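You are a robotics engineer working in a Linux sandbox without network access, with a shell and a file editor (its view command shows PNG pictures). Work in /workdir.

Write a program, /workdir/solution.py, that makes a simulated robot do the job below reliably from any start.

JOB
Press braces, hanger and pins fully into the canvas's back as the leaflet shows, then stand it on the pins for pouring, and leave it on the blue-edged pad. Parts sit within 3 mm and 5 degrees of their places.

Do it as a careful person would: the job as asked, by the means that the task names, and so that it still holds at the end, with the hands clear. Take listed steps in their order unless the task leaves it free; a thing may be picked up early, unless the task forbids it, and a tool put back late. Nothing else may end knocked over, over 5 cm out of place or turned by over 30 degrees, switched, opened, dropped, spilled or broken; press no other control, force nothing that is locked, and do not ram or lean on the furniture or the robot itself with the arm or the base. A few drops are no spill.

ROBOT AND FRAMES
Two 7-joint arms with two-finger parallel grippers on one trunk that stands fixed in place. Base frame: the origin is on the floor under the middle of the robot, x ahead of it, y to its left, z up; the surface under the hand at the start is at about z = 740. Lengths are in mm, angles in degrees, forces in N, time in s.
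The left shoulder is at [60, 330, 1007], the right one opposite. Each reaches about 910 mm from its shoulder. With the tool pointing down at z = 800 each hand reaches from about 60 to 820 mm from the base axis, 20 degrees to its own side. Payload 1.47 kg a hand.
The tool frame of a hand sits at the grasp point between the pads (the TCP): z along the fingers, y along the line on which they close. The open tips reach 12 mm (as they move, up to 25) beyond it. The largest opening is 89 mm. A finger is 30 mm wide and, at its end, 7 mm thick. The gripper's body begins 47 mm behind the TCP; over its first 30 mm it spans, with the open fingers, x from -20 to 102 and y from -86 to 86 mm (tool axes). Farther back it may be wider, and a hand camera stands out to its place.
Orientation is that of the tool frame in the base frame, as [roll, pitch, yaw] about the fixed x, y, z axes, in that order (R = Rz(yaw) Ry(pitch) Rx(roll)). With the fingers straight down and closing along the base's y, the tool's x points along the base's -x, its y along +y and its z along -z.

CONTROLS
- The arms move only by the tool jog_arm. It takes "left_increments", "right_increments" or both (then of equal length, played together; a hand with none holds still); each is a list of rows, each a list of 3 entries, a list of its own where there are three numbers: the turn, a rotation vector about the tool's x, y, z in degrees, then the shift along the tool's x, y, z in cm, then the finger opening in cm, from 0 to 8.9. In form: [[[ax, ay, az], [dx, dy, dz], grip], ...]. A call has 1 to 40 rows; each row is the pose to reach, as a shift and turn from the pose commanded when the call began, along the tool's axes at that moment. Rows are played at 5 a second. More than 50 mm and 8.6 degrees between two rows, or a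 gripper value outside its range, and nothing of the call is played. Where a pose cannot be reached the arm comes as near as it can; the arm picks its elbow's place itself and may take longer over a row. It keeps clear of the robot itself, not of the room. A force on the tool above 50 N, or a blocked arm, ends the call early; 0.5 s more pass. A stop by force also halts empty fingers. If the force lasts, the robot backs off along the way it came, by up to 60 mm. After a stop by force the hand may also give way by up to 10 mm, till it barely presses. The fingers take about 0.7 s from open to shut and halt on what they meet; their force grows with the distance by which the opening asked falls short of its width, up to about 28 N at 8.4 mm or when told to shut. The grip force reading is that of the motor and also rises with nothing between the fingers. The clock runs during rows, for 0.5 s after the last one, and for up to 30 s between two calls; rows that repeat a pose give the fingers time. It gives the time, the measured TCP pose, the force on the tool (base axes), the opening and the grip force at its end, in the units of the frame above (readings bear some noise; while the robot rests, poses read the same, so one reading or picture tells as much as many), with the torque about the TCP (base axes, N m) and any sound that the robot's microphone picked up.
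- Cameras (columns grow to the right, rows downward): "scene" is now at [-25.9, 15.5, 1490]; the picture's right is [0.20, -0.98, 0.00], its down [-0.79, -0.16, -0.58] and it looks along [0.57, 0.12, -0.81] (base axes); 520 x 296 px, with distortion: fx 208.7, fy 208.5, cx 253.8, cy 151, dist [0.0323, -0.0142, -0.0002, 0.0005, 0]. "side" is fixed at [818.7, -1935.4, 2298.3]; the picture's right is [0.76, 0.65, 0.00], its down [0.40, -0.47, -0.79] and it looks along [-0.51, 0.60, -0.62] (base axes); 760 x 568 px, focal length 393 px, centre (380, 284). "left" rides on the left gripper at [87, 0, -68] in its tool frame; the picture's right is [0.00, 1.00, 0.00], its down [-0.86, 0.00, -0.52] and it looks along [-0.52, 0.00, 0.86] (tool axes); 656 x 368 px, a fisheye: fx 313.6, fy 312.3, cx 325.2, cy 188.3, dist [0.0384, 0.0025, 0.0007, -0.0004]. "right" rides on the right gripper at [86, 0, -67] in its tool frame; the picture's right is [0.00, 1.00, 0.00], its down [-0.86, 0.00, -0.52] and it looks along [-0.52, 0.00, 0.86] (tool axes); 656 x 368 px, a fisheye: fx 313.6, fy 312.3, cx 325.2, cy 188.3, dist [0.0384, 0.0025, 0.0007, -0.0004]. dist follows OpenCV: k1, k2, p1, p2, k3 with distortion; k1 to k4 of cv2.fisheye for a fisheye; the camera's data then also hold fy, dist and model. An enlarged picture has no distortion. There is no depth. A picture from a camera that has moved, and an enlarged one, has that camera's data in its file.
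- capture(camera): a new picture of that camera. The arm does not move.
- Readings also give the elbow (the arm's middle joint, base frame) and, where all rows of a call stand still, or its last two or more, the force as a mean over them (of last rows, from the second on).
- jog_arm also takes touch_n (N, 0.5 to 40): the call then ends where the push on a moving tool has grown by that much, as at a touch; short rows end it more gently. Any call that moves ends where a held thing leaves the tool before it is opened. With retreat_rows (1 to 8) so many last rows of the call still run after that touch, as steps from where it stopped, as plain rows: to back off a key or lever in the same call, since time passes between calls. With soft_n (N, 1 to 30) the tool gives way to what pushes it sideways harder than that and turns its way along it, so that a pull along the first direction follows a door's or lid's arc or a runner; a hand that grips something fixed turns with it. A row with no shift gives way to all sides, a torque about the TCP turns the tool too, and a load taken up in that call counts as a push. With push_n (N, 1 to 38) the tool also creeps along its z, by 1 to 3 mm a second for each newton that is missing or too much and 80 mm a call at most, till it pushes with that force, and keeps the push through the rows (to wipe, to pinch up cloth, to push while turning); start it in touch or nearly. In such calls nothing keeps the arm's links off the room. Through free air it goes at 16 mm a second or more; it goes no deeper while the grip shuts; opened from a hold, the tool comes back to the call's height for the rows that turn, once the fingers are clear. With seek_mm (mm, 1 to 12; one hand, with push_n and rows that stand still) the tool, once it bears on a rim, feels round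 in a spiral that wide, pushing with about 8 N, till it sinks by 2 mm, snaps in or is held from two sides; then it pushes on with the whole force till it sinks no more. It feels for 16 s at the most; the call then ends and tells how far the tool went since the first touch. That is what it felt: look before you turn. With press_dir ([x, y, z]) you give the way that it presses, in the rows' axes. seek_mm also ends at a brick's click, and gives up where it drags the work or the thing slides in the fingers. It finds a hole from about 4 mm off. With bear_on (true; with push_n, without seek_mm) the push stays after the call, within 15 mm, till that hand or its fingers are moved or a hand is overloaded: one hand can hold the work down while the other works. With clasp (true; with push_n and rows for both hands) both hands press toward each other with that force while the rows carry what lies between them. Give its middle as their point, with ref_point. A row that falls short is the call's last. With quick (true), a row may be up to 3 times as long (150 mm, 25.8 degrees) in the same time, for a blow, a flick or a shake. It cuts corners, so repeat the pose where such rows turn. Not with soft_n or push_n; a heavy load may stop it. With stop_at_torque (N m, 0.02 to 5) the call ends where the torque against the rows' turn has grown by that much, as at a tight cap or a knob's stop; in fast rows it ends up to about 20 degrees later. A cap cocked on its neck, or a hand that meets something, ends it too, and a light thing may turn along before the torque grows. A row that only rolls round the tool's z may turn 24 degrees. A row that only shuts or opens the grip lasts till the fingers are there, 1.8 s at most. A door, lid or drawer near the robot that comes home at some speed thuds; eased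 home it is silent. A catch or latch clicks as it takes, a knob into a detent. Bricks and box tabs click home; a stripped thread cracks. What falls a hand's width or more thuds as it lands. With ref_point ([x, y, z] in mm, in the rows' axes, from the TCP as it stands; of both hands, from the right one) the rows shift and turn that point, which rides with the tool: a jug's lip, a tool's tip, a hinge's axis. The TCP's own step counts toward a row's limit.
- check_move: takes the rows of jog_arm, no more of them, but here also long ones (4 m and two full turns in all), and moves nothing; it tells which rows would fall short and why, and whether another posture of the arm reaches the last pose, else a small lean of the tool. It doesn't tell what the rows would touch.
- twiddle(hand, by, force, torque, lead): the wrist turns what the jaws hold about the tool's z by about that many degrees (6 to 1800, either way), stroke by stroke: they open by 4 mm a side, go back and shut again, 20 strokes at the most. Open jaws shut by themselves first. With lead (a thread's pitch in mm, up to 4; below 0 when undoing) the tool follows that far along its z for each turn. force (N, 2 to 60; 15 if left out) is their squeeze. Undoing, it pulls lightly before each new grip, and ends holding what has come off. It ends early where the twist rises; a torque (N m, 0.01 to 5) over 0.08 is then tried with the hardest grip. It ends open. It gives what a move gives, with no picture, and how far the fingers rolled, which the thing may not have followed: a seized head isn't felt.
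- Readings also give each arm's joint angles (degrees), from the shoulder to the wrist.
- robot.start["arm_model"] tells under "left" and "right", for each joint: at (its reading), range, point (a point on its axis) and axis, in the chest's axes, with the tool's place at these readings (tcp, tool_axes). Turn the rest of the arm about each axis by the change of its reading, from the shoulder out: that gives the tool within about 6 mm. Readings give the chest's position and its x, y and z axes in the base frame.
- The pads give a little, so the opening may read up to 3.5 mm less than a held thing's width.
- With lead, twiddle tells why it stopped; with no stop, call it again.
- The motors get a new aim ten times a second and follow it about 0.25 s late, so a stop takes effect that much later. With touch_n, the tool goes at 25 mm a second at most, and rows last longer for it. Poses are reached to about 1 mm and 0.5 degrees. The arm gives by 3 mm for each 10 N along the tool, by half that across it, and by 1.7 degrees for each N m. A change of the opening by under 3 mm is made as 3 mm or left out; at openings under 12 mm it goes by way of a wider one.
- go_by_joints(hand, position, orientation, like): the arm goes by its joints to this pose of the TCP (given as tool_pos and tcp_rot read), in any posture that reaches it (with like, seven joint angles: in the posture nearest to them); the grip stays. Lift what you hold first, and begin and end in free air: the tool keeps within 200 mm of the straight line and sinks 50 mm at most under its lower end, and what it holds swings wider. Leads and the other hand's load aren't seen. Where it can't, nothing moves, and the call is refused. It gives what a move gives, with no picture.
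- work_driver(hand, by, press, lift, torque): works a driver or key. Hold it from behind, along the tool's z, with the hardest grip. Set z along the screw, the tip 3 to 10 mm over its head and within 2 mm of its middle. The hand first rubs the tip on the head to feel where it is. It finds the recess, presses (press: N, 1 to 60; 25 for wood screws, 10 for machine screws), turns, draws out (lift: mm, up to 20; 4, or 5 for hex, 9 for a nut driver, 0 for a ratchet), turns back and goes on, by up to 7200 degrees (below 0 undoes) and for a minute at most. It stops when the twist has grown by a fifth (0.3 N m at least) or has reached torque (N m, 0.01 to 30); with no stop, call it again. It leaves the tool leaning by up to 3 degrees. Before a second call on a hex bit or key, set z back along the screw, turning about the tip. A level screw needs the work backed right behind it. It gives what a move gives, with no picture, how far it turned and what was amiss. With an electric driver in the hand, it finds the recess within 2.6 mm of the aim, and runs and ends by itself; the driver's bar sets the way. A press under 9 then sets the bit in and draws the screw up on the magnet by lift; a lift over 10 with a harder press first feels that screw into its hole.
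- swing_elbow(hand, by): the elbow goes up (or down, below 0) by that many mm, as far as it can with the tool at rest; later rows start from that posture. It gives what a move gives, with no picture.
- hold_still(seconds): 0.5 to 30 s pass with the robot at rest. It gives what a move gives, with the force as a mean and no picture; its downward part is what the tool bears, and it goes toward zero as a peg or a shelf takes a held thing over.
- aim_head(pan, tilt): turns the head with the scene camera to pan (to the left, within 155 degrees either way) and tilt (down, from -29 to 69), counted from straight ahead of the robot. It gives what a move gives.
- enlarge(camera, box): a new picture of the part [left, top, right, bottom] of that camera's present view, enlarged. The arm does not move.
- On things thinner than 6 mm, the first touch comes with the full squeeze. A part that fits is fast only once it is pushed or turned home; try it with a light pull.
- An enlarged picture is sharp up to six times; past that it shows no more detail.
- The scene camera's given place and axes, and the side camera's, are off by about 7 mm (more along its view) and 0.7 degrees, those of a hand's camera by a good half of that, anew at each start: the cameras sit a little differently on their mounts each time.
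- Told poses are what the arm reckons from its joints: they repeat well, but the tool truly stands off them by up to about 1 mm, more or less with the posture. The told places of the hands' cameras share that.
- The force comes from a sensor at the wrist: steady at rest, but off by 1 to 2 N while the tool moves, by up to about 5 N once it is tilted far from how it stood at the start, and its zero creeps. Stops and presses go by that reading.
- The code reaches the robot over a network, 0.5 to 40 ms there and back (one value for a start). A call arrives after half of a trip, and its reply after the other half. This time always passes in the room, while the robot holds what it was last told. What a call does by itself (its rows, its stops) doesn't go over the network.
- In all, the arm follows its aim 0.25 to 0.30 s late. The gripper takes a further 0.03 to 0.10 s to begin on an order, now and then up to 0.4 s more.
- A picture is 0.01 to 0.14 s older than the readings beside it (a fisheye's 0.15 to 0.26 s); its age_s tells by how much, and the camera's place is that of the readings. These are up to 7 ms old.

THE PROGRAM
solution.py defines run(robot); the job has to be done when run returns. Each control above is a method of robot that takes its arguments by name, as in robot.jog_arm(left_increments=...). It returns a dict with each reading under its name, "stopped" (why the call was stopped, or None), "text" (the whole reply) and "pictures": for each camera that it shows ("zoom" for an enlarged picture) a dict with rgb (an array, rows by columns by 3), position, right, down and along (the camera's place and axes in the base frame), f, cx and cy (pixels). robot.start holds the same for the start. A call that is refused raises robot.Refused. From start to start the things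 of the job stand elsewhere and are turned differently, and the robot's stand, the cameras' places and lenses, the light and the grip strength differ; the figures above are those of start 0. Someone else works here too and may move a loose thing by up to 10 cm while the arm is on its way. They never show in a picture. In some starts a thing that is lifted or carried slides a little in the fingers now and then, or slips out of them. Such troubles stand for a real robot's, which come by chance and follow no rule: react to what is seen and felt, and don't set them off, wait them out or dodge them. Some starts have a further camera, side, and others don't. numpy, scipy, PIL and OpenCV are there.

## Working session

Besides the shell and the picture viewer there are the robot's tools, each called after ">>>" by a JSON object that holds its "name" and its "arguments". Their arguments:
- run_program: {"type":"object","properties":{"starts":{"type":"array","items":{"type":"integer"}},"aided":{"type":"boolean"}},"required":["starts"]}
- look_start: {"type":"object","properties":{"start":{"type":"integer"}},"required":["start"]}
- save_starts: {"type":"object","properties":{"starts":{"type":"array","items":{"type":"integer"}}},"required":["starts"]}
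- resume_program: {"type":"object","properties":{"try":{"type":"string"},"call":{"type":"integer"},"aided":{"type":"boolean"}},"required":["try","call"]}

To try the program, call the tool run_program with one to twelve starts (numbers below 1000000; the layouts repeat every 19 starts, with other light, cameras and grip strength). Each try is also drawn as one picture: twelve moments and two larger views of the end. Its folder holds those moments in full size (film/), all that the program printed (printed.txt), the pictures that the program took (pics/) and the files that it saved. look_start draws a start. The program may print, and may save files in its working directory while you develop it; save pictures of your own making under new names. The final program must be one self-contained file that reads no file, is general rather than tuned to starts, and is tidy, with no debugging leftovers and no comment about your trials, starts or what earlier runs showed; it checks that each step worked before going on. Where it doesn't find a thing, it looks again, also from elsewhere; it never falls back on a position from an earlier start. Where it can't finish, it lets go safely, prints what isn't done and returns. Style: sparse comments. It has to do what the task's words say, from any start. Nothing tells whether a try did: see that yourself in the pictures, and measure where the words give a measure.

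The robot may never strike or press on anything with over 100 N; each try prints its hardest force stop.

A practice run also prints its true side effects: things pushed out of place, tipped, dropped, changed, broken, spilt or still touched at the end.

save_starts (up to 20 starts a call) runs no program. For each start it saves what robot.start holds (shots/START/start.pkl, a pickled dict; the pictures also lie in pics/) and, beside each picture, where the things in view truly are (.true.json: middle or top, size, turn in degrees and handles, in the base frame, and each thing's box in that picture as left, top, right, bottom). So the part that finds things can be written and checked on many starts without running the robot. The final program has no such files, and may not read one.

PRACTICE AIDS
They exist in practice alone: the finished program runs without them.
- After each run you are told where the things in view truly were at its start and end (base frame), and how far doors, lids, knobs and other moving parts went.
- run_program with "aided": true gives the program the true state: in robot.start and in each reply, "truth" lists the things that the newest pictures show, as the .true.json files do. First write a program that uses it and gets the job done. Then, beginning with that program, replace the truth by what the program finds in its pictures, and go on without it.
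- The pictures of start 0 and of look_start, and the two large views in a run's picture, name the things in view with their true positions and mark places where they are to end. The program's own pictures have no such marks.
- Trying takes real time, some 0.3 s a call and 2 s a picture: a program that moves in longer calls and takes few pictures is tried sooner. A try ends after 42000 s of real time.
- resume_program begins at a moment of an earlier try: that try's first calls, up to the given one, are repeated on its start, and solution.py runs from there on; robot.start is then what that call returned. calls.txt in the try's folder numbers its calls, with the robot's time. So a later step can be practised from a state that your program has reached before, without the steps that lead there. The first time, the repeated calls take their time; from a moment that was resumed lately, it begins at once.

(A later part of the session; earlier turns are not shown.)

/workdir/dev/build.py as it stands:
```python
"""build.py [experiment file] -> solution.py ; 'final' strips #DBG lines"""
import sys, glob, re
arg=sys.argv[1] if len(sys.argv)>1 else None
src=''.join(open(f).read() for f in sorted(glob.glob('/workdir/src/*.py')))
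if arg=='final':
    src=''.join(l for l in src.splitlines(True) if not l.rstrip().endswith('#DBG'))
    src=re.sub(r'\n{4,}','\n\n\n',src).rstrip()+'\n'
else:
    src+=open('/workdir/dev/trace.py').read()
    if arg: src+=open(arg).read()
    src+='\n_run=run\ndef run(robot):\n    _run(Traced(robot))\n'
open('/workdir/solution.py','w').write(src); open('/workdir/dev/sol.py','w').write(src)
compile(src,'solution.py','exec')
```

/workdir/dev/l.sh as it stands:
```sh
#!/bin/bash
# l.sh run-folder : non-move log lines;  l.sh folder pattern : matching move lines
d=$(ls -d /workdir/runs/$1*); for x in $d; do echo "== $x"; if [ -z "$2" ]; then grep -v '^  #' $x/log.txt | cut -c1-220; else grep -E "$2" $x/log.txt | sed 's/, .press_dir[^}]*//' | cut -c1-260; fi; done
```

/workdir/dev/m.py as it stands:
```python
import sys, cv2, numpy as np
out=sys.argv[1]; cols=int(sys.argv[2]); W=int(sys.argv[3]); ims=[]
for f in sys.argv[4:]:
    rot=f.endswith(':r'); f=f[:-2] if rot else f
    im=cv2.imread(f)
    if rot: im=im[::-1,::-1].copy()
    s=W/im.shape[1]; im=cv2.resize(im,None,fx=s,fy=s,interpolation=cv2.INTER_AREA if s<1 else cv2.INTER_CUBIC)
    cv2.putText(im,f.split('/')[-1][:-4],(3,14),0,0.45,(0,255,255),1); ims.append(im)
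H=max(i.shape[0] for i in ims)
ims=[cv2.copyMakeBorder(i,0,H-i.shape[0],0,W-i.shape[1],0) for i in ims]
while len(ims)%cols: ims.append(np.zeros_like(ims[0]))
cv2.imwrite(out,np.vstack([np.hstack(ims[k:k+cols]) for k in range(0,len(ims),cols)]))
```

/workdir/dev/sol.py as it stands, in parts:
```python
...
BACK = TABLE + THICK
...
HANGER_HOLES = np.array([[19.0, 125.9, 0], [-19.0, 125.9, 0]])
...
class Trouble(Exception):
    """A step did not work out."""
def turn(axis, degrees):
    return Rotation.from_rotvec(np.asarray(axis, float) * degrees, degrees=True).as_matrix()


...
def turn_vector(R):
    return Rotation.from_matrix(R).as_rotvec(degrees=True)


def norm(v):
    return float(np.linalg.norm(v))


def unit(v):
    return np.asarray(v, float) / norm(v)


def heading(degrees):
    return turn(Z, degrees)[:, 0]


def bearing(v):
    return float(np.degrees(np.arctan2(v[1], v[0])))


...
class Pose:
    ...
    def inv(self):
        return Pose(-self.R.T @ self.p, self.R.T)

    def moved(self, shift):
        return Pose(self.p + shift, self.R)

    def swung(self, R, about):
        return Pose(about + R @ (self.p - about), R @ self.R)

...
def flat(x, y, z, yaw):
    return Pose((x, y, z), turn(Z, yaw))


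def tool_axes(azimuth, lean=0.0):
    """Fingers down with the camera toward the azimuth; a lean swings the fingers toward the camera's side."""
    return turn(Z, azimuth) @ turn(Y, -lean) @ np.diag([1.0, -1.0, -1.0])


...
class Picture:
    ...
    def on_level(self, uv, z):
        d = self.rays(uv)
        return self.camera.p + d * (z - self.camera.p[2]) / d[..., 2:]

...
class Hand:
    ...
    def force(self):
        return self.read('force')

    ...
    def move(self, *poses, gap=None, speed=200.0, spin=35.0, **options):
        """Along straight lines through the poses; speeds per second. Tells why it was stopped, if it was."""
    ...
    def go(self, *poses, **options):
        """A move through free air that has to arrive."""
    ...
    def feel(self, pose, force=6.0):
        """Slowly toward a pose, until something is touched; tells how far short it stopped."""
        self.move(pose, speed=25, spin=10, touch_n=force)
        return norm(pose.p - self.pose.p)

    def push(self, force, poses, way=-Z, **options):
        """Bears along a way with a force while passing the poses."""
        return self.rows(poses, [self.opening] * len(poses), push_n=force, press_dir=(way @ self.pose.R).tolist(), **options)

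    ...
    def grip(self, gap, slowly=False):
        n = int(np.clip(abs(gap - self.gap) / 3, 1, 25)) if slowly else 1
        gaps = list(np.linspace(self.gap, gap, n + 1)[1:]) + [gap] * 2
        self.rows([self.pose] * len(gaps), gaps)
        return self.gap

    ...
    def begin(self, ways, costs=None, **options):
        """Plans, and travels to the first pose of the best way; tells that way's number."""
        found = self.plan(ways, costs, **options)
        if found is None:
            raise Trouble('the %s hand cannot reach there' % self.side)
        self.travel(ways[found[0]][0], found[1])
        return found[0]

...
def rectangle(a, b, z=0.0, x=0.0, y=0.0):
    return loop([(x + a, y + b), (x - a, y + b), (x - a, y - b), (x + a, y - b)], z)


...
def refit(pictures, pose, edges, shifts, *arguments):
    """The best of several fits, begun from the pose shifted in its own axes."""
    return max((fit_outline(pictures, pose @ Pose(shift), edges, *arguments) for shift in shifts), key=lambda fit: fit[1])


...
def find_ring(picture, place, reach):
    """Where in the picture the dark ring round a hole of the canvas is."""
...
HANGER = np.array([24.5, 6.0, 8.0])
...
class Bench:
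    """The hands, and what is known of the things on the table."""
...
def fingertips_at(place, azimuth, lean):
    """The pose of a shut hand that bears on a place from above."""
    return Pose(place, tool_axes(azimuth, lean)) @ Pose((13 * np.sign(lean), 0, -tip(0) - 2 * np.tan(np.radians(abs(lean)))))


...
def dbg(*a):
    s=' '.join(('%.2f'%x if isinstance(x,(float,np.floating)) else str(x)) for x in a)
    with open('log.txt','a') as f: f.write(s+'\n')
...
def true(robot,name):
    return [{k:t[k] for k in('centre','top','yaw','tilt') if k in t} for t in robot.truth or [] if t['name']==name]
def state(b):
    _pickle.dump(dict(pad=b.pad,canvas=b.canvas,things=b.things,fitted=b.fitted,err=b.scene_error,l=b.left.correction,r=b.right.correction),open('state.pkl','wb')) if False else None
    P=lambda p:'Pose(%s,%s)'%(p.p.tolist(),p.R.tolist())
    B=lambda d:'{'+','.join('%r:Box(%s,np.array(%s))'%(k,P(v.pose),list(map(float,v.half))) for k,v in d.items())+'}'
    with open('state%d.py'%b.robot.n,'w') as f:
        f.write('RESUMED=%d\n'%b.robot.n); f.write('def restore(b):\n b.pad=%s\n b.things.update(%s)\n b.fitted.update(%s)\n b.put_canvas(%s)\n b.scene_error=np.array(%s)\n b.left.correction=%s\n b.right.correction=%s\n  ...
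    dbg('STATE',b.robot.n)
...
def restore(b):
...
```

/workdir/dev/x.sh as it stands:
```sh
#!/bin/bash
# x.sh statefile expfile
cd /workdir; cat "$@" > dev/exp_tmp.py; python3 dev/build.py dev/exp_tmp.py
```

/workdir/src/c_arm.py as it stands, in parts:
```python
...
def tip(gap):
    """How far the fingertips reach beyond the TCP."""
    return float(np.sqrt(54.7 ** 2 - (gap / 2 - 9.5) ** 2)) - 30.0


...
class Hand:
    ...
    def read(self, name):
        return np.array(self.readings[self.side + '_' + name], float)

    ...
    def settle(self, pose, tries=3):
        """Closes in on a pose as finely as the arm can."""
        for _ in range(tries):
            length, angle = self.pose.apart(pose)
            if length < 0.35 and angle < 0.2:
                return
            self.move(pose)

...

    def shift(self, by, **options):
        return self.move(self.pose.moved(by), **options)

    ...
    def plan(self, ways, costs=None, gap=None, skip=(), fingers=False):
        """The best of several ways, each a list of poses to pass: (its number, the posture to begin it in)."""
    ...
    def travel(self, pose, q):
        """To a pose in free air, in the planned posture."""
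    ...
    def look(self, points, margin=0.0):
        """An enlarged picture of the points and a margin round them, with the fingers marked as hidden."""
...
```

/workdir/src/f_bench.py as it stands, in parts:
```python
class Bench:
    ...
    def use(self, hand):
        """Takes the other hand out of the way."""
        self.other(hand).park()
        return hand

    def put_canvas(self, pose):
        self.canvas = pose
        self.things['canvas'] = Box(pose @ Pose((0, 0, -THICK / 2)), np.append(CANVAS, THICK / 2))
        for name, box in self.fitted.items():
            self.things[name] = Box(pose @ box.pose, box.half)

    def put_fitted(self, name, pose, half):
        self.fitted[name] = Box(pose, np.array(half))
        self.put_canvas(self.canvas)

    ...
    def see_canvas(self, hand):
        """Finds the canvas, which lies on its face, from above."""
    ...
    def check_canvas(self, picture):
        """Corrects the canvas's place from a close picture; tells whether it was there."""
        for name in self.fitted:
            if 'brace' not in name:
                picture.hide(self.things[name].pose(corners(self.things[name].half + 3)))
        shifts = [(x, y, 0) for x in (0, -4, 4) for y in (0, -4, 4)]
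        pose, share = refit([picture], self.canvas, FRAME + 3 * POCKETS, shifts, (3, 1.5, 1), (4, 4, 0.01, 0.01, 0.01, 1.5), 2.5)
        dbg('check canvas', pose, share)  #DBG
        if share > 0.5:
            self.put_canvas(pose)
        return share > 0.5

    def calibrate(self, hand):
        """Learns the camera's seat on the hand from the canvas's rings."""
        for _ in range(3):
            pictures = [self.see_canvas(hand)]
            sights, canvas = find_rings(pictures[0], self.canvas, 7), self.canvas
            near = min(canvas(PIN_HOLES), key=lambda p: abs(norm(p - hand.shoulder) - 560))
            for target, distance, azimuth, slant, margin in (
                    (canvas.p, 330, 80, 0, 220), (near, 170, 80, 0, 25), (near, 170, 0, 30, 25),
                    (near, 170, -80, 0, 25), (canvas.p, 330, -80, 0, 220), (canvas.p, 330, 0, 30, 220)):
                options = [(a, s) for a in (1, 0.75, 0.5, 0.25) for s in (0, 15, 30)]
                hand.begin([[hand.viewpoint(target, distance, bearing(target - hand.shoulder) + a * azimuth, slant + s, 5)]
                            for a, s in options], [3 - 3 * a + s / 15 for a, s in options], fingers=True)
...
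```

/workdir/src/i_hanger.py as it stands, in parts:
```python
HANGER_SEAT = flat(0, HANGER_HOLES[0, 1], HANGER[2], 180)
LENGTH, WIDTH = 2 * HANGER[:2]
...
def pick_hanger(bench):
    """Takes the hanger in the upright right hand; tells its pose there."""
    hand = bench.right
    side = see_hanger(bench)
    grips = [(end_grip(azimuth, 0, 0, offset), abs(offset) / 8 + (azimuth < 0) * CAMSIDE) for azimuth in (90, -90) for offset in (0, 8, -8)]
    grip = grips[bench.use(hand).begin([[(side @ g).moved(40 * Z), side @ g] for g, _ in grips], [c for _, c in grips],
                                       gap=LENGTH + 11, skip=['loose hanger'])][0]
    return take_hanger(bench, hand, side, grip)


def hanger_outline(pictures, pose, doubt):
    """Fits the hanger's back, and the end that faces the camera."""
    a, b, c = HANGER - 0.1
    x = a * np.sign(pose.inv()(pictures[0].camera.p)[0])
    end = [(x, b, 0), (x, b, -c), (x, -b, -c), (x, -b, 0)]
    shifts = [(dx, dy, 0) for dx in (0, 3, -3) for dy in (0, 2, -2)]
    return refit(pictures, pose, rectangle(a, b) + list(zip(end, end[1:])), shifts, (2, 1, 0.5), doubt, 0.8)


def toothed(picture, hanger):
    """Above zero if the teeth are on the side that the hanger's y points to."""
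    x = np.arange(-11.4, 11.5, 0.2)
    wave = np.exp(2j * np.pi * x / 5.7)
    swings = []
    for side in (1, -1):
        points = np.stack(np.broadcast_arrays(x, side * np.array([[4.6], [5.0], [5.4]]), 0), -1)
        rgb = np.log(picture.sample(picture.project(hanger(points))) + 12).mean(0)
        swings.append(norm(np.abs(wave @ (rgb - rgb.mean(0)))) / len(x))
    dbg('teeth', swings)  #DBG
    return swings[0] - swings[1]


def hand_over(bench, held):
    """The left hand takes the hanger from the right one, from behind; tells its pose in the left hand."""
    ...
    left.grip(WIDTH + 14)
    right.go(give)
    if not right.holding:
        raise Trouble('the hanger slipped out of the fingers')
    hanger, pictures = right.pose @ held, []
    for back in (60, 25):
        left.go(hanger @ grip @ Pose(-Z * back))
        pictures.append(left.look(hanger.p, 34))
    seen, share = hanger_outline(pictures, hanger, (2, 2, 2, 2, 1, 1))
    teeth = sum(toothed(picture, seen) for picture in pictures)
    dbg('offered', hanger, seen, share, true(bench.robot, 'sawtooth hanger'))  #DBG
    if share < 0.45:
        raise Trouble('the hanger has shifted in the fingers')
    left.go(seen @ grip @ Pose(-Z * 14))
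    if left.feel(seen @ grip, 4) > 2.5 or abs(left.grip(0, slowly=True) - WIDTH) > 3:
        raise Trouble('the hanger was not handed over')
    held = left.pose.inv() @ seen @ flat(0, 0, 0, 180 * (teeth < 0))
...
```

```bash
cd /workdir && dev/l.sh 018; tail -22 runs/018_start10/log.txt | grep '^  #' | cut -c1-260
```

```text
== /workdir/runs/018_start10
{'soft_n': 2} [ 2.7 -1.6  0.1] [-1.5 -0.2  0.7] [ 0.04 -0.09  0.04] [ 0.88 -0.47  0.  ]
{'way': array([-0.39,  0.21, -0.89])} [-4.6  2.3  0.5] [-1.  -0.7 -0.7] [ 0.07 -0.15  0.1 ] [ 0.88 -0.47  0.  ]
{'way': array([-0.25,  0.14, -0.96])} [-0.2  0.5  0.2] [-2.1  0.   2.3] [ 0.09 -0.04  0.06] [ 0.88 -0.47  0.  ]
pin [ 822.37 -357.69  749.74] 73.55 87.42 0.93
pin [ 777.96 -422.91  750.06] -102.18 85.91 0.90
pin [ 552.93 -328.22  750.56] -42.98 87.03 0.94
pin [ 655.85 -481.83  750.38] 82.40 84.81 0.96
pin [ 768.26 -432.67  748.66] -178.22 97.79 0.06
pin [ 564.68 -331.22  745.92] 42.10 88.57 -0.02
pin [ 768.36 -434.68  747.92] -170.82 91.74 0.04
pin [ 780.09 -412.23  748.9 ] 79.39 96.62 0.16
pin [ 821.52 -342.67  749.85] -66.19 89.63 0.09
hangers [([553.0, -435.0, 752.0], 0.77), ([553.0, -435.0, 752.0], 0.77), ([568.0, -329.0, 752.0], 0.34), ([647.0, -470.0, 752.0], 0.31), ([745.0, -398.0, 752.0], 0.27), ([748.0, -399.0, 752.0], 0.25), ([487.0, -350.0, 75
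hanger <[ 552.5 -434.6  752. ] [  0.   -0.  -56.8]> <[ 552.6 -434.6  752. ] [ -0.   -0.  -56.7]> 0.87 [{'centre': [559.0, -430.0, 746.0], 'yaw': -57.0, 'tilt': 90}]
take hanger <[ 552.  -435.1  752. ] [ -0.   -0.  -56.6]> 0.92
held <[-3.6  0.  17.7] [-89.8  -0.1  89.9]>
STATE 275
hand over 45 0 [(0, array([ 7.28, 29.08, -1.98, 96.37, 53.8 , 62.86, 66.02])), (0, array([ 12.94,  30.61,   3.63,  94.51,  53.6 ,  54.63, -16.63]))]
teeth [0.004667614627019078, 0.35080560611452044]
teeth [0.008002874178665964, 0.4382809198840213]
offered <[639.  -46.9 833.9] [ 45.    0.  179.8]> <[642.  -46.8 832.3] [  45.2    0.7 -179.6]> 0.63 [{'centre': [639.0, -52.0, 828.0], 'yaw': 180.0, 'tilt': 45}]
held [7.0480363418425895, 0.2160119343502629, 17.784671475630716] [[0.9999917328779989, -0.0026344537164855455, 0.003097390720016873], [-0.0026310895928969833, -0.9999959449645928, -0.0010896889121243978], [0.00310024889
teeth [0.5147072020927898, 0.020042459359644823]
<[ 2.7  0.1 16.6] [179.9  -0.9  -0.2]> 0.95 0.49
STATE 296
  #279 395s go_ l [532.4, 320.9, 995.2] [156.8, -1.0, 12.8] F [-0.1, -0.5, -1.2] g 0.00 q [-16, -3, 6, 118, 26, 64, -8]   stops so far: 3
  #280 397s go_ l [632.4, 30.5, 910.3] [135.1, 0.1, 0.1] F [0.2, -0.2, -1.9] g 0.00 q [12, 30, 5, 94, 53, 54, -16]   stops so far: 3
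  #281 398s jog l [632.3, 29.6, 908.4] [135.0, 0.0, -0.3] F [-0.1, -0.1, -2.2] g 0.00 q [12, 31, 5, 94, 53, 54, -16]   stops so far: 3
  #282 400s jog l [632.3, 29.6, 908.4] [135.0, 0.0, -0.3] F [-0.1, 0.0, -2.2] g 26.00 q [12, 31, 5, 94, 53, 54, -16]   stops so far: 3
  #283 401s jog r [639.0, -62.0, 843.8] [179.9, 45.2, -90.2] F [0.3, 0.3, -0.3] g 48.80 q [8, 37, 6, 96, 55, 52, 65]   stops so far: 3
  #284 402s jog l [633.0, 7.6, 889.0] [135.0, -0.1, -0.1] F [-0.1, -0.3, -2.3] g 26.00 q [13, 34, 6, 93, 54, 51, -16]   stops so far: 3
  #286 pic {'camera': 'left', 'box': [259, 125, 385, 250]}
  #287 404s jog l [633.9, -15.5, 864.5] [135.1, -0.2, -0.1] F [0.1, 0.0, -2.2] g 26.00 q [15, 37, 7, 92, 54, 48, -17]   stops so far: 3
  #289 pic {'camera': 'left', 'box': [249, 151, 398, 301]}
  #290 406s jog l [636.6, -24.3, 855.6] [134.5, -0.3, 0.5] F [-0.2, 0.1, -1.7] g 26.00 q [16, 39, 8, 91, 55, 46, -17]   stops so far: 3
  #291 407s jog l [634.8, -34.8, 843.7] [135.0, -1.0, 0.3] F [-0.1, -0.1, -2.6] g 26.00 q [16, 40, 8, 90, 56, 44, -18] {'touch_n': 4}  stops so far: 3
  #292 411s jog l [634.7, -34.1, 844.6] [134.9, -0.9, 0.4] F [0.6, -1.3, -2.1] g 12.00 q [16, 40, 8, 90, 56, 44, -18]   stops so far: 3
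  #293 412s jog r [638.3, -61.1, 842.7] [179.8, 45.3, -90.3] F [0.4, 0.2, -0.4] g 62.80 q [8, 37, 6, 96, 56, 52, 65]   stops so far: 3
  #294 414s jog r [638.4, -125.7, 906.8] [179.8, 45.3, -90.3] F [0.6, 0.3, -0.3] g 62.80 q [3, 29, 3, 97, 52, 61, 67]   stops so far: 3
  #296 pic {'camera': 'left', 'box': [235, 177, 411, 352]}
```

```bash
cd /workdir && grep -n 'push_n' -B1 runs/018_start10/log.txt | sed 's/, .press_dir[^]]*]//' | cut -c1-420; python3 dev/m.py dev/a.png 4 400 $(ls runs/018_start10/pics/*zoom.png | tail -4)
```

```text
6-  #232 320s jog l [759.3, -45.5, 786.2] [-179.9, -24.9, -28.4] F [-0.4, -0.6, -1.1] g 0.00 q [28, 64, 0, 56, 0, 34, 0] {'touch_n': 4} stopped in row 3 (left hand): the force on the tool changed by as much as was asked; the commanded pose now lies on the row's line, as far along as the tool got stopped in row 3 (left hand): the force on the tool changed by as much as was asked; the commanded pose now lies on the row
7:  #233 324s jog l [762.0, -47.1, 786.3] [-179.5, -26.4, -28.5] F [-1.5, -0.2, 0.7] g 0.00 q [28, 64, 0, 57, 0, 32, 0] {'push_n': 38, 'soft_n': 2} stopped in row 14 (left hand): the arm was blocked; the commanded pose is now the measured one stops so far: 1 | stopped in row 14 (left hand): the arm was blocked; the commanded pose is now the measured one
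--
11-  #236 328s jog l [760.3, -45.1, 786.0] [180.0, -24.8, -28.3] F [0.0, -1.0, -0.7] g 0.00 q [28, 65, 0, 56, 0, 35, 0] {'touch_n': 4} stopped in row 3 (left hand): the force on the tool changed by as much as was asked; the commanded pose now lies on the row's line, as far along as the tool got stops so far: 1 | stopped in row 3 (left hand): the force on the tool changed by as much as was asked; the commanded pose no
12:  #237 331s jog l [755.7, -42.8, 786.5] [-180.0, -29.8, -28.2] F [-1.0, -0.7, -0.7] g 0.00 q [28, 60, 0, 67, 0, 23, 0] {'push_n': 38} stopped in row 14 (left hand): the arm was blocked; the commanded pose is now the measured one stops so far: 2 | stopped in row 14 (left hand): the arm was blocked; the commanded pose is now the measured one
--
16-  #240 334s jog l [760.6, -45.1, 786.1] [-179.6, -24.9, -28.3] F [-0.9, -0.3, 1.4] g 0.00 q [28, 65, 0, 56, 0, 35, 0] {'touch_n': 4}  stops so far: 2
17:  #241 338s jog l [760.4, -44.6, 786.3] [-179.5, -27.8, -28.3] F [-2.1, 0.0, 2.3] g 0.00 q [28, 63, 0, 61, -1, 28, 0] {'push_n': 38} stopped in row 14 (left hand): the arm was blocked (hand on something outside); the commanded pose is now the measured one stops so far: 3 | stopped in row 14 (left hand): the arm was blocked (hand on something outside); the commanded pose is now the measured one
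```

View /workdir/dev/a.png

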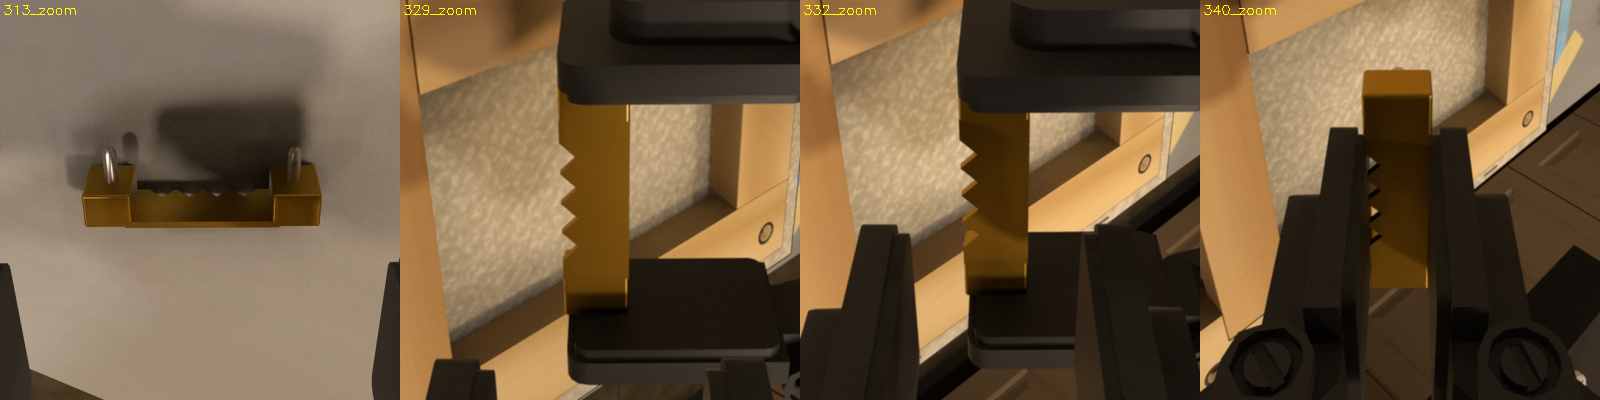

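```bash
cd /workdir && cat > dev/exp_p.py <<'E'
def run(robot):
    b=Bench(robot); restore(b)
    L=b.left
    for spot in ((100,120,0),(159,-100,0)):
      for lean,kws in ((0,({},dict(soft_n=1),dict(tilt=0.35),dict(tilt=0.7))),(-15,({},)),(8,({},dict(soft_n=1),dict(tilt=0.7)))):
        place=b.canvas(spot); az=bearing(place-L.shoulder); out=heading(az)
        pose=fingertips_at(place,az,lean)
        try: L.begin([[pose.moved(30*Z),pose]],skip=['canvas'],gap=0)
        except Trouble: dbg('no',spot,lean); continue
        L.grip(0)
        for kw in kws:
            kw=dict(kw); t=kw.pop('tilt',0)
            L.go(pose.moved(8*Z)); L.feel(pose.moved(-3*Z),4); p0=L.pose
            for F in (20,38):
                r=L.push(F,[L.pose]*12,way=unit(-Z-t*out),**kw)
                d=L.pose.p-p0.p
                dbg(round(norm((place-L.shoulder)[:2])),lean,t,kw,F,'d %.1f %.1f'%(d@out,d[2]),'F %.1f %.1f %.1f'%(L.force@out,L.force@np.cross(Z,out),L.force[2]),'rot',turn_vector(p0.R.T@L.pose.R),(r['stopped'] or '')[:60])
            L.go(pose.moved(12*Z))
        L.go(pose.moved(40*Z))
E
dev/x.sh runs/017_start10/state223.py dev/exp_p.py
```

```text
(no output)
```

>>> {"name": "resume_program", "arguments": {"try": "017_start10", "call": 223}}

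```text
start 10: the program crashed; ended at 328 s after 13 calls; force stops 0; side effects: pour canvas is still touched; picture: runs/019_start10/film.png
truly, at the start (base frame, mm): blue-edged pad top [705.0, -30.0, 740.0], turned -90.0 degrees; pouring canvas middle [692.0, 13.0, 749.0], turned -93.0 degrees; long brace middle [643.0, 341.0, 765.0], turned -8.0 degrees; short brace middle [635.0, 286.0, 765.0], turned -98.0 degrees; sawtooth hanger middle [559.0, -430.0, 746.0], turned -57.0 degrees; red push pin middle [821.0, -363.0, 750.0], turned -32.0 degrees; red push pin middle [655.0, -488.0, 750.0], turned -24.0 degrees; red push pin middle [779.0, -418.0, 750.0], turned -5.0 degrees; red push pin middle [549.0, -325.0, 750.0], turned -151.0 degrees; pin block middle [692.0, -334.0, 750.0], turned -99.0 degrees; brace rest middle [639.0, 313.0, 750.0], turned -98.0 degrees
truly, at the end (base frame, mm): blue-edged pad top [705.0, -30.0, 740.0], turned -90.0 degrees; pouring canvas middle [640.0, -45.0, 749.0], turned 91.0 degrees; long brace middle [640.0, -45.0, 753.0], turned 91.0 degrees; short brace middle [640.0, -45.0, 753.0], turned 91.0 degrees; sawtooth hanger middle [559.0, -430.0, 746.0], turned -57.0 degrees; red push pin middle [821.0, -363.0, 750.0], turned -32.0 degrees; red push pin middle [655.0, -488.0, 750.0], turned -24.0 degrees; red push pin middle [779.0, -418.0, 750.0], turned -5.0 degrees; red push pin middle [549.0, -325.0, 750.0], turned -151.0 degrees; brace rest middle [639.0, 313.0, 750.0], turned -98.0 degrees; pin block middle [692.0, -334.0, 750.0], turned -99.0 degrees
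Traceback (most recent call last):
  File "solution.py", line 1537, in run
    _run(Traced(robot))
    ~~~~^^^^^^^^^^^^^^^
  File "solution.py", line 1532, in run
    L.go(pose.moved(12*Z))
    ~~~~^^^^^^^^^^^^^^^^^^
  File "solution.py", line 333, in go
    raise Trouble('the %s hand did not get to its place (%s)' % (self.side, stopped or 'out of reach'))
<run_path>.Trouble: the left hand did not get to its place (out of reach)
```

```bash
cd /workdir && dev/l.sh 019
```

```text
== /workdir/runs/019_start10
535 0 0 {} 20 d 0.2 -0.1 F -10.2 -0.8 20.9 rot [0. 0. 0.] 
535 0 0 {} 38 d 8.3 -0.1 F -6.8 0.1 38.7 rot [ 0.1  0.5 -0. ] 
```

```bash
cd /workdir && tail -7 runs/019_start10/log.txt | sed 's/, .press_dir[^]]*]//' | cut -c1-300
```

```text
  #232 321s jog l [517.0, 51.1, 782.3] [-179.9, 0.0, -31.6] F [0.4, -0.2, 0.2] g 0.00 q [31, 27, 1, 113, -1, 40, 0] {'touch_n': 4} stopped in row 3 (left hand): the force on the tool changed by as much as was asked; the commanded pose now lies on the row's line, as far along as the tool got stopped 
  #233 324s jog l [517.2, 51.1, 782.2] [-179.9, 0.0, -31.6] F [-9.1, 4.6, 20.9] g 0.00 q [31, 28, 1, 113, -1, 40, 0] {'push_n': 20}  
535 0 0 {} 20 d 0.2 -0.1 F -10.2 -0.8 20.9 rot [0. 0. 0.] 
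  #234 327s jog l [524.5, 47.5, 782.2] [-179.8, -0.5, -31.6] F [-5.8, 3.6, 38.7] g 0.00 q [31, 28, 1, 111, -1, 40, 0] {'push_n': 38}  
535 0 0 {} 38 d 8.3 -0.1 F -6.8 0.1 38.7 rot [ 0.1  0.5 -0. ] 
  #235 328s jog l [515.4, 53.3, 782.3] [179.7, -0.3, -31.2] F [1.3, -1.0, 17.8] g 0.00 q [30, 27, 1, 114, 0, 39, 0]   
  #236 328s jog l [512.9, 54.0, 782.2] [-179.8, 0.4, -31.2] F [1.3, -1.3, 2.2] g 0.00 q [31, 27, 1, 114, -1, 40, 1]   
```

```bash
cd /workdir && cat > dev/exp_p.py <<'E'
def run(robot):
    b=Bench(robot); restore(b)
    L=b.left
    for spot in ((100,120,0),(159,-100,0)):
      for lean,kws in ((0,({},dict(soft_n=1),dict(tilt=0.3),dict(tilt=0.6))),(-15,({},)),(8,({},dict(soft_n=1),dict(tilt=0.6)))):
        place=b.canvas(spot); az=bearing(place-L.shoulder); out=heading(az)
        pose=fingertips_at(place,az,lean)
        try: L.begin([[pose.moved(30*Z),pose]],skip=['canvas'],gap=0)
        except Trouble: dbg('no',spot,lean); continue
        L.grip(0)
        for kw in kws:
            kw=dict(kw); t=kw.pop('tilt',0)
            L.move(pose.moved(8*Z));L.move(pose.moved(8*Z)); L.feel(pose.moved(-3*Z),4); p0=L.pose
            for F in (20,38,2):
                r=L.push(F,[L.pose]*12,way=unit(-Z-t*out),**kw)
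                d=L.pose.p-p0.p
                dbg(round(norm((place-L.shoulder)[:2])),lean,t,kw,F,'d %.1f %.1f'%(d@out,d[2]),'F %.1f %.1f %.1f'%(L.force@out,L.force@np.cross(Z,out),L.force[2]),'rot',turn_vector(p0.R.T@L.pose.R),(r['stopped'] or '')[:60])
            L.move(pose.moved(12*Z))
        L.move(pose.moved(40*Z))
E
dev/x.sh runs/017_start10/state223.py dev/exp_p.py
```

```text
(no output)
```

>>> {"name": "resume_program", "arguments": {"try": "017_start10", "call": 223}}

```text
start 10: the program ran to its end; ended at 532 s after 130 calls; force stops 0; side effects: none; picture: runs/020_start10/film.png
truly, at the start (base frame, mm): blue-edged pad top [705.0, -30.0, 740.0], turned -90.0 degrees; pouring canvas middle [692.0, 13.0, 749.0], turned -93.0 degrees; long brace middle [643.0, 341.0, 765.0], turned -8.0 degrees; short brace middle [635.0, 286.0, 765.0], turned -98.0 degrees; sawtooth hanger middle [559.0, -430.0, 746.0], turned -57.0 degrees; red push pin middle [821.0, -363.0, 750.0], turned -32.0 degrees; red push pin middle [655.0, -488.0, 750.0], turned -24.0 degrees; red push pin middle [779.0, -418.0, 750.0], turned -5.0 degrees; red push pin middle [549.0, -325.0, 750.0], turned -151.0 degrees; pin block middle [692.0, -334.0, 750.0], turned -99.0 degrees; brace rest middle [639.0, 313.0, 750.0], turned -98.0 degrees
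truly, at the end (base frame, mm): blue-edged pad top [705.0, -30.0, 740.0], turned -90.0 degrees; pouring canvas middle [632.0, -45.0, 749.0], turned 92.0 degrees; long brace middle [632.0, -45.0, 753.0], turned 92.0 degrees; short brace middle [632.0, -45.0, 753.0], turned 92.0 degrees; sawtooth hanger middle [559.0, -430.0, 746.0], turned -57.0 degrees; red push pin middle [821.0, -363.0, 750.0], turned -32.0 degrees; red push pin middle [655.0, -488.0, 750.0], turned -24.0 degrees; red push pin middle [779.0, -418.0, 750.0], turned -5.0 degrees; red push pin middle [549.0, -325.0, 750.0], turned -151.0 degrees; brace rest middle [639.0, 313.0, 750.0], turned -98.0 degrees; leaflet middle [996.0, 27.0, 873.0], turned -97.0 degrees
```

```bash
cd /workdir && dev/l.sh 020
```

```text
== /workdir/runs/020_start10
535 0 0 {} 20 d 0.1 -0.1 F -9.4 0.7 20.5 rot [ 0.1  0.1 -0. ] 
535 0 0 {} 38 d 8.1 -0.3 F -5.2 0.3 37.7 rot [ 0.1  0.7 -0. ] 
535 0 0 {} 2 d -0.1 -0.1 F 0.3 -0.2 2.8 rot [ 0.   0.1 -0. ] 
535 0 0 {'soft_n': 1} 20 d 0.0 -0.1 F 0.1 0.3 20.0 rot [ 0.   0.1 -0. ] 
535 0 0 {'soft_n': 1} 38 d 0.1 -0.2 F 1.0 -0.3 37.8 rot [-0.1  0.1 -0. ] 
535 0 0 {'soft_n': 1} 2 d -9.8 0.1 F 0.4 -0.3 3.2 rot [ 0.1 -1.2  0. ] 
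535 0 0.30 {} 20 d 0.1 -0.2 F -4.5 1.2 22.8 rot [ 0.1  0.2 -0.1] 
535 0 0.30 {} 38 d -0.0 -0.2 F -9.7 0.9 43.9 rot [ 0.1  0.4 -0.1] 
535 0 0.30 {} 2 d 0.1 -0.1 F -0.3 -0.1 2.5 rot [0. 0. 0.] 
535 0 0.60 {} 20 d -0.3 0.1 F 3.7 0.3 21.2 rot [ 0.    1.1  -0.11] 
535 0 0.60 {} 38 d -1.0 0.3 F 8.2 1.2 40.1 rot [ 0.1   2.4  -0.12] 
535 0 0.60 {} 2 d 0.4 0.0 F -0.8 1.0 2.7 rot [ 0.  -0.  -0.1] 
535 -15 0 {} 20 d -0.2 -0.2 F -9.0 1.3 20.6 rot [ 0.1  0.2 -0. ] 
535 -15 0 {} 38 d 7.3 -0.4 F -7.3 0.7 37.5 rot [ 0.   1.6 -0. ] 
535 -15 0 {} 2 d 0.0 0.0 F 0.4 0.8 1.2 rot [ 0.  -0.1 -0. ] 
535 8 0 {} 20 d 1.2 -0.3 F -8.1 -0.7 20.6 rot [0. 0. 0.] 
535 8 0 {} 38 d 1.4 -0.5 F -17.6 -0.4 38.2 rot [-0.  -0.5  0. ] 
535 8 0 {} 2 d 0.3 -0.2 F 1.7 -0.8 2.2 rot [0. 0. 0.] 
535 8 0 {'soft_n': 1} 20 d 1.4 -0.6 F 1.3 -0.7 19.1 rot [-0.   -1.7  -0.01] 
535 8 0 {'soft_n': 1} 38 d 3.5 -1.9 F 3.2 0.1 38.9 rot [-0.   -6.4  -0.03] 
535 8 0 {'soft_n': 1} 2 d -6.7 -1.9 F -0.0 -0.1 2.7 rot [-0.11 -9.1   0.04] 
535 8 0.60 {} 20 d -0.9 -0.1 F 5.3 -0.3 19.9 rot [-0.3  1.7  0. ] 
535 8 0.60 {} 38 d -1.5 0.1 F 7.4 -0.1 40.3 rot [-0.2   3.    0.01] 
535 8 0.60 {} 2 d 0.4 -0.1 F -2.5 -0.6 4.1 rot [-0.29  0.   -0.1 ] 
710 0 0 {} 20 d 2.3 -0.3 F -9.8 0.3 20.7 rot [0.1 0.2 0. ] 
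710 0 0 {} 38 d 8.3 -0.2 F -5.4 -0.8 38.6 rot [-0.   1.4  0.2] 
710 0 0 {} 2 d 2.1 -0.2 F 1.5 0.0 2.1 rot [0.1 0.2 0. ] 
710 0 0 {'soft_n': 1} 20 d 0.7 -0.3 F -0.6 -0.3 19.8 rot [ 0.2  0.1 -0. ] 
710 0 0 {'soft_n': 1} 38 d 1.7 0.0 F -2.8 -0.4 7.9 rot [ 0.3  0.1 -0. ] stopped in row 12 (left hand): the arm was blocked; the comm
710 0 0 {'soft_n': 1} 2 d 1.7 0.0 F 1.7 -0.1 2.4 rot [ 0.3  0.1 -0. ] 
710 0 0.30 {} 20 d -0.5 0.1 F 1.1 0.6 20.5 rot [ 0.   1.1 -0. ] 
710 0 0.30 {} 38 d 0.0 0.5 F -1.5 -0.3 3.4 rot [ 0.   1.8 -0. ] stopped in row 12 (left hand): the arm was blocked; the comm
710 0 0.30 {} 2 d -0.1 0.4 F 0.7 -0.3 0.8 rot [ 0.   1.8 -0. ] 
710 0 0.60 {} 20 d -2.7 0.2 F 6.7 -0.1 19.3 rot [-0.1  1.7 -0. ] 
710 0 0.60 {} 38 d -5.1 0.8 F -0.4 -0.2 -0.4 rot [-0.1   3.3  -0.11] stopped in row 12 (left hand): the arm was blocked; the comm
710 0 0.60 {} 2 d -4.6 0.8 F -0.2 -0.2 2.0 rot [-0.1   3.4  -0.11] 
no (159, -100, 0) -15
710 8 0 {} 20 d 1.6 -0.2 F -8.6 -0.7 20.1 rot [-0.01  0.2   0.1 ] 
710 8 0 {} 38 d 7.1 0.2 F -9.7 -0.3 38.1 rot [0.08 1.3  0.1 ] 
710 8 0 {} 2 d 1.6 0.1 F 2.0 -0.9 2.2 rot [-0.01  0.3   0.1 ] 
710 8 0 {'soft_n': 1} 20 d 1.2 -0.4 F 2.8 -0.6 18.6 rot [-0.07 -1.8  -0.2 ] 
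710 8 0 {'soft_n': 1} 38 d 3.3 -1.2 F -0.8 -0.6 1.6 rot [-0.79 -5.6  -0.14] stopped in row 12 (left hand): the arm was blocked; the comm
710 8 0 {'soft_n': 1} 2 d 3.4 -1.3 F 0.8 -0.4 2.4 rot [-0.69 -5.5  -0.13] 
710 8 0.60 {} 20 d -2.8 0.1 F 8.1 -0.9 18.3 rot [-0.  2. -0.] 
710 8 0.60 {} 38 d -5.4 0.6 F 0.1 -0.6 -0.5 rot [ 0.02  3.8  -0.11] stopped in row 12 (left hand): the arm was blocked; the comm
710 8 0.60 {} 2 d -5.0 0.6 F 0.9 -0.6 2.1 rot [ 0.12  4.1  -0.11] 
```

```bash
cd /workdir
cat > src/g_press.py <<'E'
def fingertips_at(place, azimuth, lean):
    """The pose of a shut hand that bears on a place from above."""
    return Pose(place, tool_axes(azimuth, lean)) @ Pose((13 * np.sign(lean), 0, -tip(0) - 2 * np.tan(np.radians(abs(lean)))))


def bring_fingertips(bench, place, skip):
    """Brings a shut hand over a place, as upright as can be; tells the hand, its azimuth and its lean."""
    for leans in ((0,), (5, 10), (16, 24)):
        options = [(a, lean) for lean in leans for a in (0, -40, 40, -80, 80)]
        for hand in sorted((bench.left, bench.right), key=lambda h: norm(h.pose.p - place) + 2 * norm(h.shoulder - place)):
            out = bearing(place - hand.shoulder)
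            poses = [fingertips_at(place, out + a, lean) for a, lean in options]
            found = hand.plan([[pose.moved(40 * Z), pose.moved(-12 * Z)] for pose in poses],
                              [lean / 4 + abs(a) / 200 for a, lean in options], 0, skip)
            if found:
                bench.use(hand).travel(poses[found[0]].moved(40 * Z), found[1])
                return hand, out + options[found[0]][0], options[found[0]][1]
    raise Trouble('no hand reaches the place to press')


def press(bench, spot, name):
    """Presses on a spot, given in the canvas's frame, ever harder; tells whether it snapped, and how proud it stands."""
    for attempt in range(3):
        if attempt:
            bench.see_canvas(hand)
        hand, azimuth, lean = bring_fingertips(bench, bench.canvas(spot), ['canvas', name])
        hand.grip(0)
        if bench.check_canvas(hand.look(bench.canvas(spot), 130)):
            break
    pose, snaps = fingertips_at(bench.canvas(spot), azimuth, lean), hand.snaps
    hand.go(pose.moved(15 * Z))
    if not hand.move(pose.moved(-5 * Z), speed=20, touch_n=4):
        hand.go(pose.moved(40 * Z))
        return False, -5.0
    dbg('press', hand.side, lean, name, spot, hand.pose.p[2] - pose.p[2])  #DBG
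    for force in (12, 22, 30, 38, 38):
        if hand.snaps == snaps:
            hand.push(force, [hand.pose] * 10, soft_n=1)
            dbg('   ', force, hand.force, hand.pose.p - pose.p, hand.snaps - snaps)  #DBG
    proud = hand.pose.p[2] - pose.p[2]
    hand.ease_off()
    hand.go(pose.moved(40 * Z))
    return hand.snaps > snaps, proud


def wiggle(hand, part, force, radius, twist=0.0):
    """Bears down lightly while the held part goes round a widening spiral, so that it drops into its seat."""
    here = hand.pose
    angles, radii = 0.8 * np.arange(39), np.linspace(0.3, 1, 39)
    hand.push(force, [here.swung(turn(Z, twist * r * np.sin(1.7 * a)), part).moved(radius * r * heading(np.degrees(a)))
                      for a, r in zip(angles, radii)] + [here])


E
python3 - <<'E'
s=open('/workdir/src/c_arm.py').read()
s=s.replace('''    def shift(self, by''','''    def ease_off(self):
        """Takes back the way by which the arm has given under a downward push."""
        self.shift((0.6 * max(0, self.force[2]) + 3) * (Z + 0.35 * heading(bearing(self.pose.p - self.shoulder))), speed=60)

    def shift(self, by''')
open('/workdir/src/c_arm.py','w').write(s)

s=open('/workdir/src/f_bench.py').read()
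s=s.replace('''        if share > 0.5:
            self.put_canvas(pose)
        return share > 0.5
''','''        if share > 0.5:
            self.put_canvas(pose)
        return share > 0.5

    def check_holes(self, picture, holes):
        """Corrects the canvas's place so that these holes lie where a close picture shows them."""
        if not self.check_canvas(picture):
            return False
        found = [(hole, find_ring(picture, self.canvas(hole), 4)) for hole in holes]
        shifts = [picture.on_level(uv, BACK) - self.canvas(hole) for hole, uv in found if uv is not None]
        dbg('holes', shifts)  #DBG
        if shifts:
            self.put_canvas(self.canvas.moved(np.mean(shifts, 0)))
        return bool(shifts)
''')
open('/workdir/src/f_bench.py','w').write(s)

s=open('/workdir/src/i_hanger.py').read()
a=s.index("def hanger_outline"); b=s.index("def toothed")
s=s[:a]+'''def held_hanger(hand, held):
    """Looks at the hanger in the left hand; tells its pose there."""
    picture, pose = hand.look(hand.pose(held.p), 34), hand.pose @ held
    a, b, c = HANGER - 0.1
    x = a * np.sign(held.R[0, 0])
    end = [(x, b, 0), (x, b, -c), (x, -b, -c), (x, -b, 0)]
    seen, share = refit([picture], pose, rectangle(a, b) + list(zip(end, end[1:])), [(x, 0, 0) for x in (0, 3, -3, 6, -6)],
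                        (2, 1, 0.5), (3, 0.5, 2, 0.5, 3, 0.5), 0.8)
    dbg('held hanger', hand.pose.inv() @ seen, share)  #DBG
    if share < 0.6 or not hand.holding:
        raise Trouble('the hanger has slipped in the fingers')
    return hand.pose.inv() @ seen @ flat(0, 0, 0, 180 * (toothed(picture, seen) < -0.1))


'''+s[b:]
s=s.replace("seen, share = hanger_outline(pictures, hanger, (2, 2, 2, 2, 1, 1))","""sides = [((-20, y, 0), (20, y, 0)) for y in (HANGER[1], -HANGER[1])]
    seen, share = refit(pictures, hanger, sides, [(0, y, 0) for y in (0, 3, -3)], (2, 1, 0.5), (0.01, 3, 1, 0.01, 0.01, 1), 0.8)""")
s=s.replace("abs(offset) / 8 + (azimuth < 0) * CAMSIDE","abs(offset) / 8 + (azimuth < 0) * CAMSIDE")
s+='''def lay_hanger(bench):
    hand = bench.left
    held = hand_over(bench, pick_hanger(bench))
    bench.use(hand)

    def height():
        return (hand.pose @ held).p[2] - BACK - HANGER[2]

    for _ in range(5):
        held = held_hanger(hand, held)
        goal = bench.canvas @ HANGER_SEAT @ held.inv()
        hand.begin([[goal @ Pose((-35, 0, -45)), goal]], skip=['canvas'])
        if not bench.check_holes(hand.look(bench.canvas(HANGER_HOLES), 70), HANGER_HOLES):
            bench.see_canvas(hand)
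            continue
        held = held_hanger(hand, held)
        goal = bench.canvas @ HANGER_SEAT @ held.inv()
        hand.go(goal.moved(12 * Z))
        hand.settle(goal.moved(12 * Z), 2)
        hand.feel(goal.moved(1.5 * Z), 4)
        dbg('lay', height(), hand.force)  #DBG
        if height() > 4:
            wiggle(hand, bench.canvas(HANGER_SEAT.p), 4, 2.2, 1.5)
            dbg('wiggled', height(), hand.force)  #DBG
        if height() < 4:
            hand.push(8, [hand.pose] * 6, soft_n=1)
            dbg('pushed', height(), hand.force, hand.snaps)  #DBG
            hand.grip(WIDTH + 14)
            return hand.go(hand.pose.moved(35 * Z))
        hand.go(hand.pose.moved(25 * Z), speed=50)
    raise Trouble('the hanger did not go into its holes')


def fit_hanger(bench):
    lay_hanger(bench)
    for x in (0, 19, -19):
        snapped, proud = press(bench, HANGER_SEAT((x, 0, 0)), 'hanger')
        if snapped:
            return bench.put_fitted('hanger', HANGER_SEAT @ Pose(-Z * HANGER[2] / 2), (24.5, 6, 4))
    raise Trouble('the hanger did not snap home')


'''
open('/workdir/src/i_hanger.py','w').write(s)
E
cat > dev/exp_h.py <<'E'
CAMSIDE=-5
def run(robot):
    b=Bench(robot); restore(b)
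    b.see_canvas(b.left)
    fit_hanger(b); robot.capture(camera='scene'); dbg(true(robot,'sawtooth hanger'),true(robot,'pouring canvas'))
    b.see_canvas(b.left)
    state(b)
E
dev/x.sh runs/017_start10/state223.py dev/exp_h.py
```

```text
(no output)
```

>>> {"name": "resume_program", "arguments": {"try": "017_start10", "call": 223, "aided": true}}

```text
start 10: the program ran to its end; ended at 443 s after 97 calls; force stops 0; side effects: none; picture: runs/021_start10/film.png
truly, at the start (base frame, mm): blue-edged pad top [705.0, -30.0, 740.0], turned -90.0 degrees; pouring canvas middle [692.0, 13.0, 749.0], turned -93.0 degrees; long brace middle [643.0, 341.0, 765.0], turned -8.0 degrees; short brace middle [635.0, 286.0, 765.0], turned -98.0 degrees; sawtooth hanger middle [559.0, -430.0, 746.0], turned -57.0 degrees; red push pin middle [821.0, -363.0, 750.0], turned -32.0 degrees; red push pin middle [655.0, -488.0, 750.0], turned -24.0 degrees; red push pin middle [779.0, -418.0, 750.0], turned -5.0 degrees; red push pin middle [549.0, -325.0, 750.0], turned -151.0 degrees; pin block middle [692.0, -334.0, 750.0], turned -99.0 degrees; brace rest middle [639.0, 313.0, 750.0], turned -98.0 degrees
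truly, at the end (base frame, mm): blue-edged pad top [705.0, -30.0, 740.0], turned -90.0 degrees; pouring canvas middle [642.0, -49.0, 749.0], turned 91.0 degrees; long brace middle [642.0, -49.0, 753.0], turned 91.0 degrees; short brace middle [642.0, -49.0, 753.0], turned 91.0 degrees; sawtooth hanger middle [516.0, -51.0, 758.0], turned 91.0 degrees; red push pin middle [821.0, -363.0, 750.0], turned -32.0 degrees; red push pin middle [655.0, -488.0, 750.0], turned -24.0 degrees; red push pin middle [779.0, -418.0, 750.0], turned -5.0 degrees; red push pin middle [549.0, -325.0, 750.0], turned -151.0 degrees; pin block middle [692.0, -334.0, 750.0], turned -99.0 degrees
```

```bash
cd /workdir && dev/l.sh 021 | grep -v '^pin\|^hangers'; dev/l.sh 021 'stopped|REFUS|short|heard' | grep -v 'as much as was asked'
```

```text
== /workdir/runs/021_start10
canvas 0.80 <[641.4 -48.3 758. ] [-0.  -0.  90.8]> [6, 4]
   -> <[640.9 -48.3 758. ] [-0.  -0.  90.8]> [{'centre': [641.0, -48.0, 749.0], 'yaw': 91.0, 'tilt': 0}]
hanger <[ 552.5 -434.6  752. ] [  0.    0.  -56.9]> <[ 552.3 -434.4  752. ] [ -0.   -0.  -56.8]> 0.84 [{'centre': [559.0, -430.0, 746.0], 'yaw': -57.0, 'tilt': 90}]
take hanger <[ 553.1 -434.   752. ] [ -0.    0.  -56.8]> 0.90
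hand over 45 0 [(0, array([  -9.89,   30.56,   19.39,   96.7 ,   42.87,   56.88, -108.66])), (0, array([ 13.  ,  31.15,   3.71,  93.7 ,  53.4 ,  54.69, -16.28]))]
teeth [0.0034044598141448864, 0.5405872855332359]
teeth [0.010540586909616938, 0.5553644020903518]
offered <[642.1 -48.5 833.3] [ 45.   -0.1 179.7]> <[642.1 -48.2 832.8] [ 45.   -0.  179.7]> 0.79 [{'centre': [642.0, -53.0, 828.0], 'yaw': 180.0, 'tilt': 45}]
held hanger <[ 4.4 -0.5 17.5] [180.    0.4   0.1]> 0.96
teeth [0.6090650165213748, 0.023042374323651704]
check canvas <[641.6 -48.1 758. ] [-0. -0. 91.]> 0.75
holes [array([-0.57,  0.12,  0.  ]), array([-0.65,  0.28,  0.  ])]
held hanger <[ 4.3 -0.  18.6] [180.    0.1   0.3]> 0.91
teeth [0.5407775517817285, 0.018450958585027388]
lay 1.10 [ 0.7  0.  -0.2]
pushed -0.69 [0.4 0.5 6.5] 0
check canvas <[641.6 -50.  758. ] [-0.  -0.  90.9]> 0.66
press left 0 hanger [  0.  125.9   8. ] 1.74
    12 [-0.7  0.6 11.9] [ 0.62 -0.78  1.14] 0
    22 [ 0.1 -0.6 21.4] [ 0.72 -0.78  0.94] 0
    30 [ 1.  -0.2 28.8] [ 0.32 -0.28  0.04] 1
[{'centre': [516.0, -51.0, 758.0], 'yaw': 91.0, 'tilt': 0}] [{'centre': [642.0, -49.0, 749.0], 'yaw': 91.0, 'tilt': 0}]
canvas 0.79 <[641.5 -48.6 758. ] [-0.  -0.  90.9]> [4, 4]
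   -> <[641.1 -48.6 758. ] [-0.  -0.  90.9]> [{'centre': [642.0, -49.0, 749.0], 'yaw': 91.0, 'tilt': 0}]
STATE 320
== /workdir/runs/021_start10
  #312 434s jog l [516.0, -52.3, 789.9] [-179.8, -0.5, -39.7] F [1.0, -0.2, 28.8] g 0.00 q [45, 36, -6, 97, 5, 46, -3] {'push_n': 30}  heard: snap
```

```bash
cd /workdir && python3 dev/m.py dev/a.png 3 520 $(ls runs/021_start10/pics/*zoom.png | tail -4 | sed -n '1p;3p;4p'); ls runs/00[2-5]*/pics | head -40 | tr '\n' ' '
```

```text
runs/002_start0/pics: 000_left.json 000_left.png 000_right.json 000_right.png 000_scene.json 000_scene.png 000_side.json 000_side.png 001_zoom.json 001_zoom.png 002_zoom.json 002_zoom.png 003_zoom.json 003_zoom.png 004_zoom.json 004_zoom.png 005_zoom.json 005_zoom.png 006_zoom.json 006_zoom.png 007_zoom.json 007_zoom.png  runs/003_start1/pics: 000_left.json 000_left.png 000_right.json 000_right.png 000_scene.json 000_scene.png 000_side.json 000_side.png 001_zoom.json 001_zoom.png 002_zoom.json 002_zoom.png 003_zoom.json 003_zoom.png 004_zoom.json 
```

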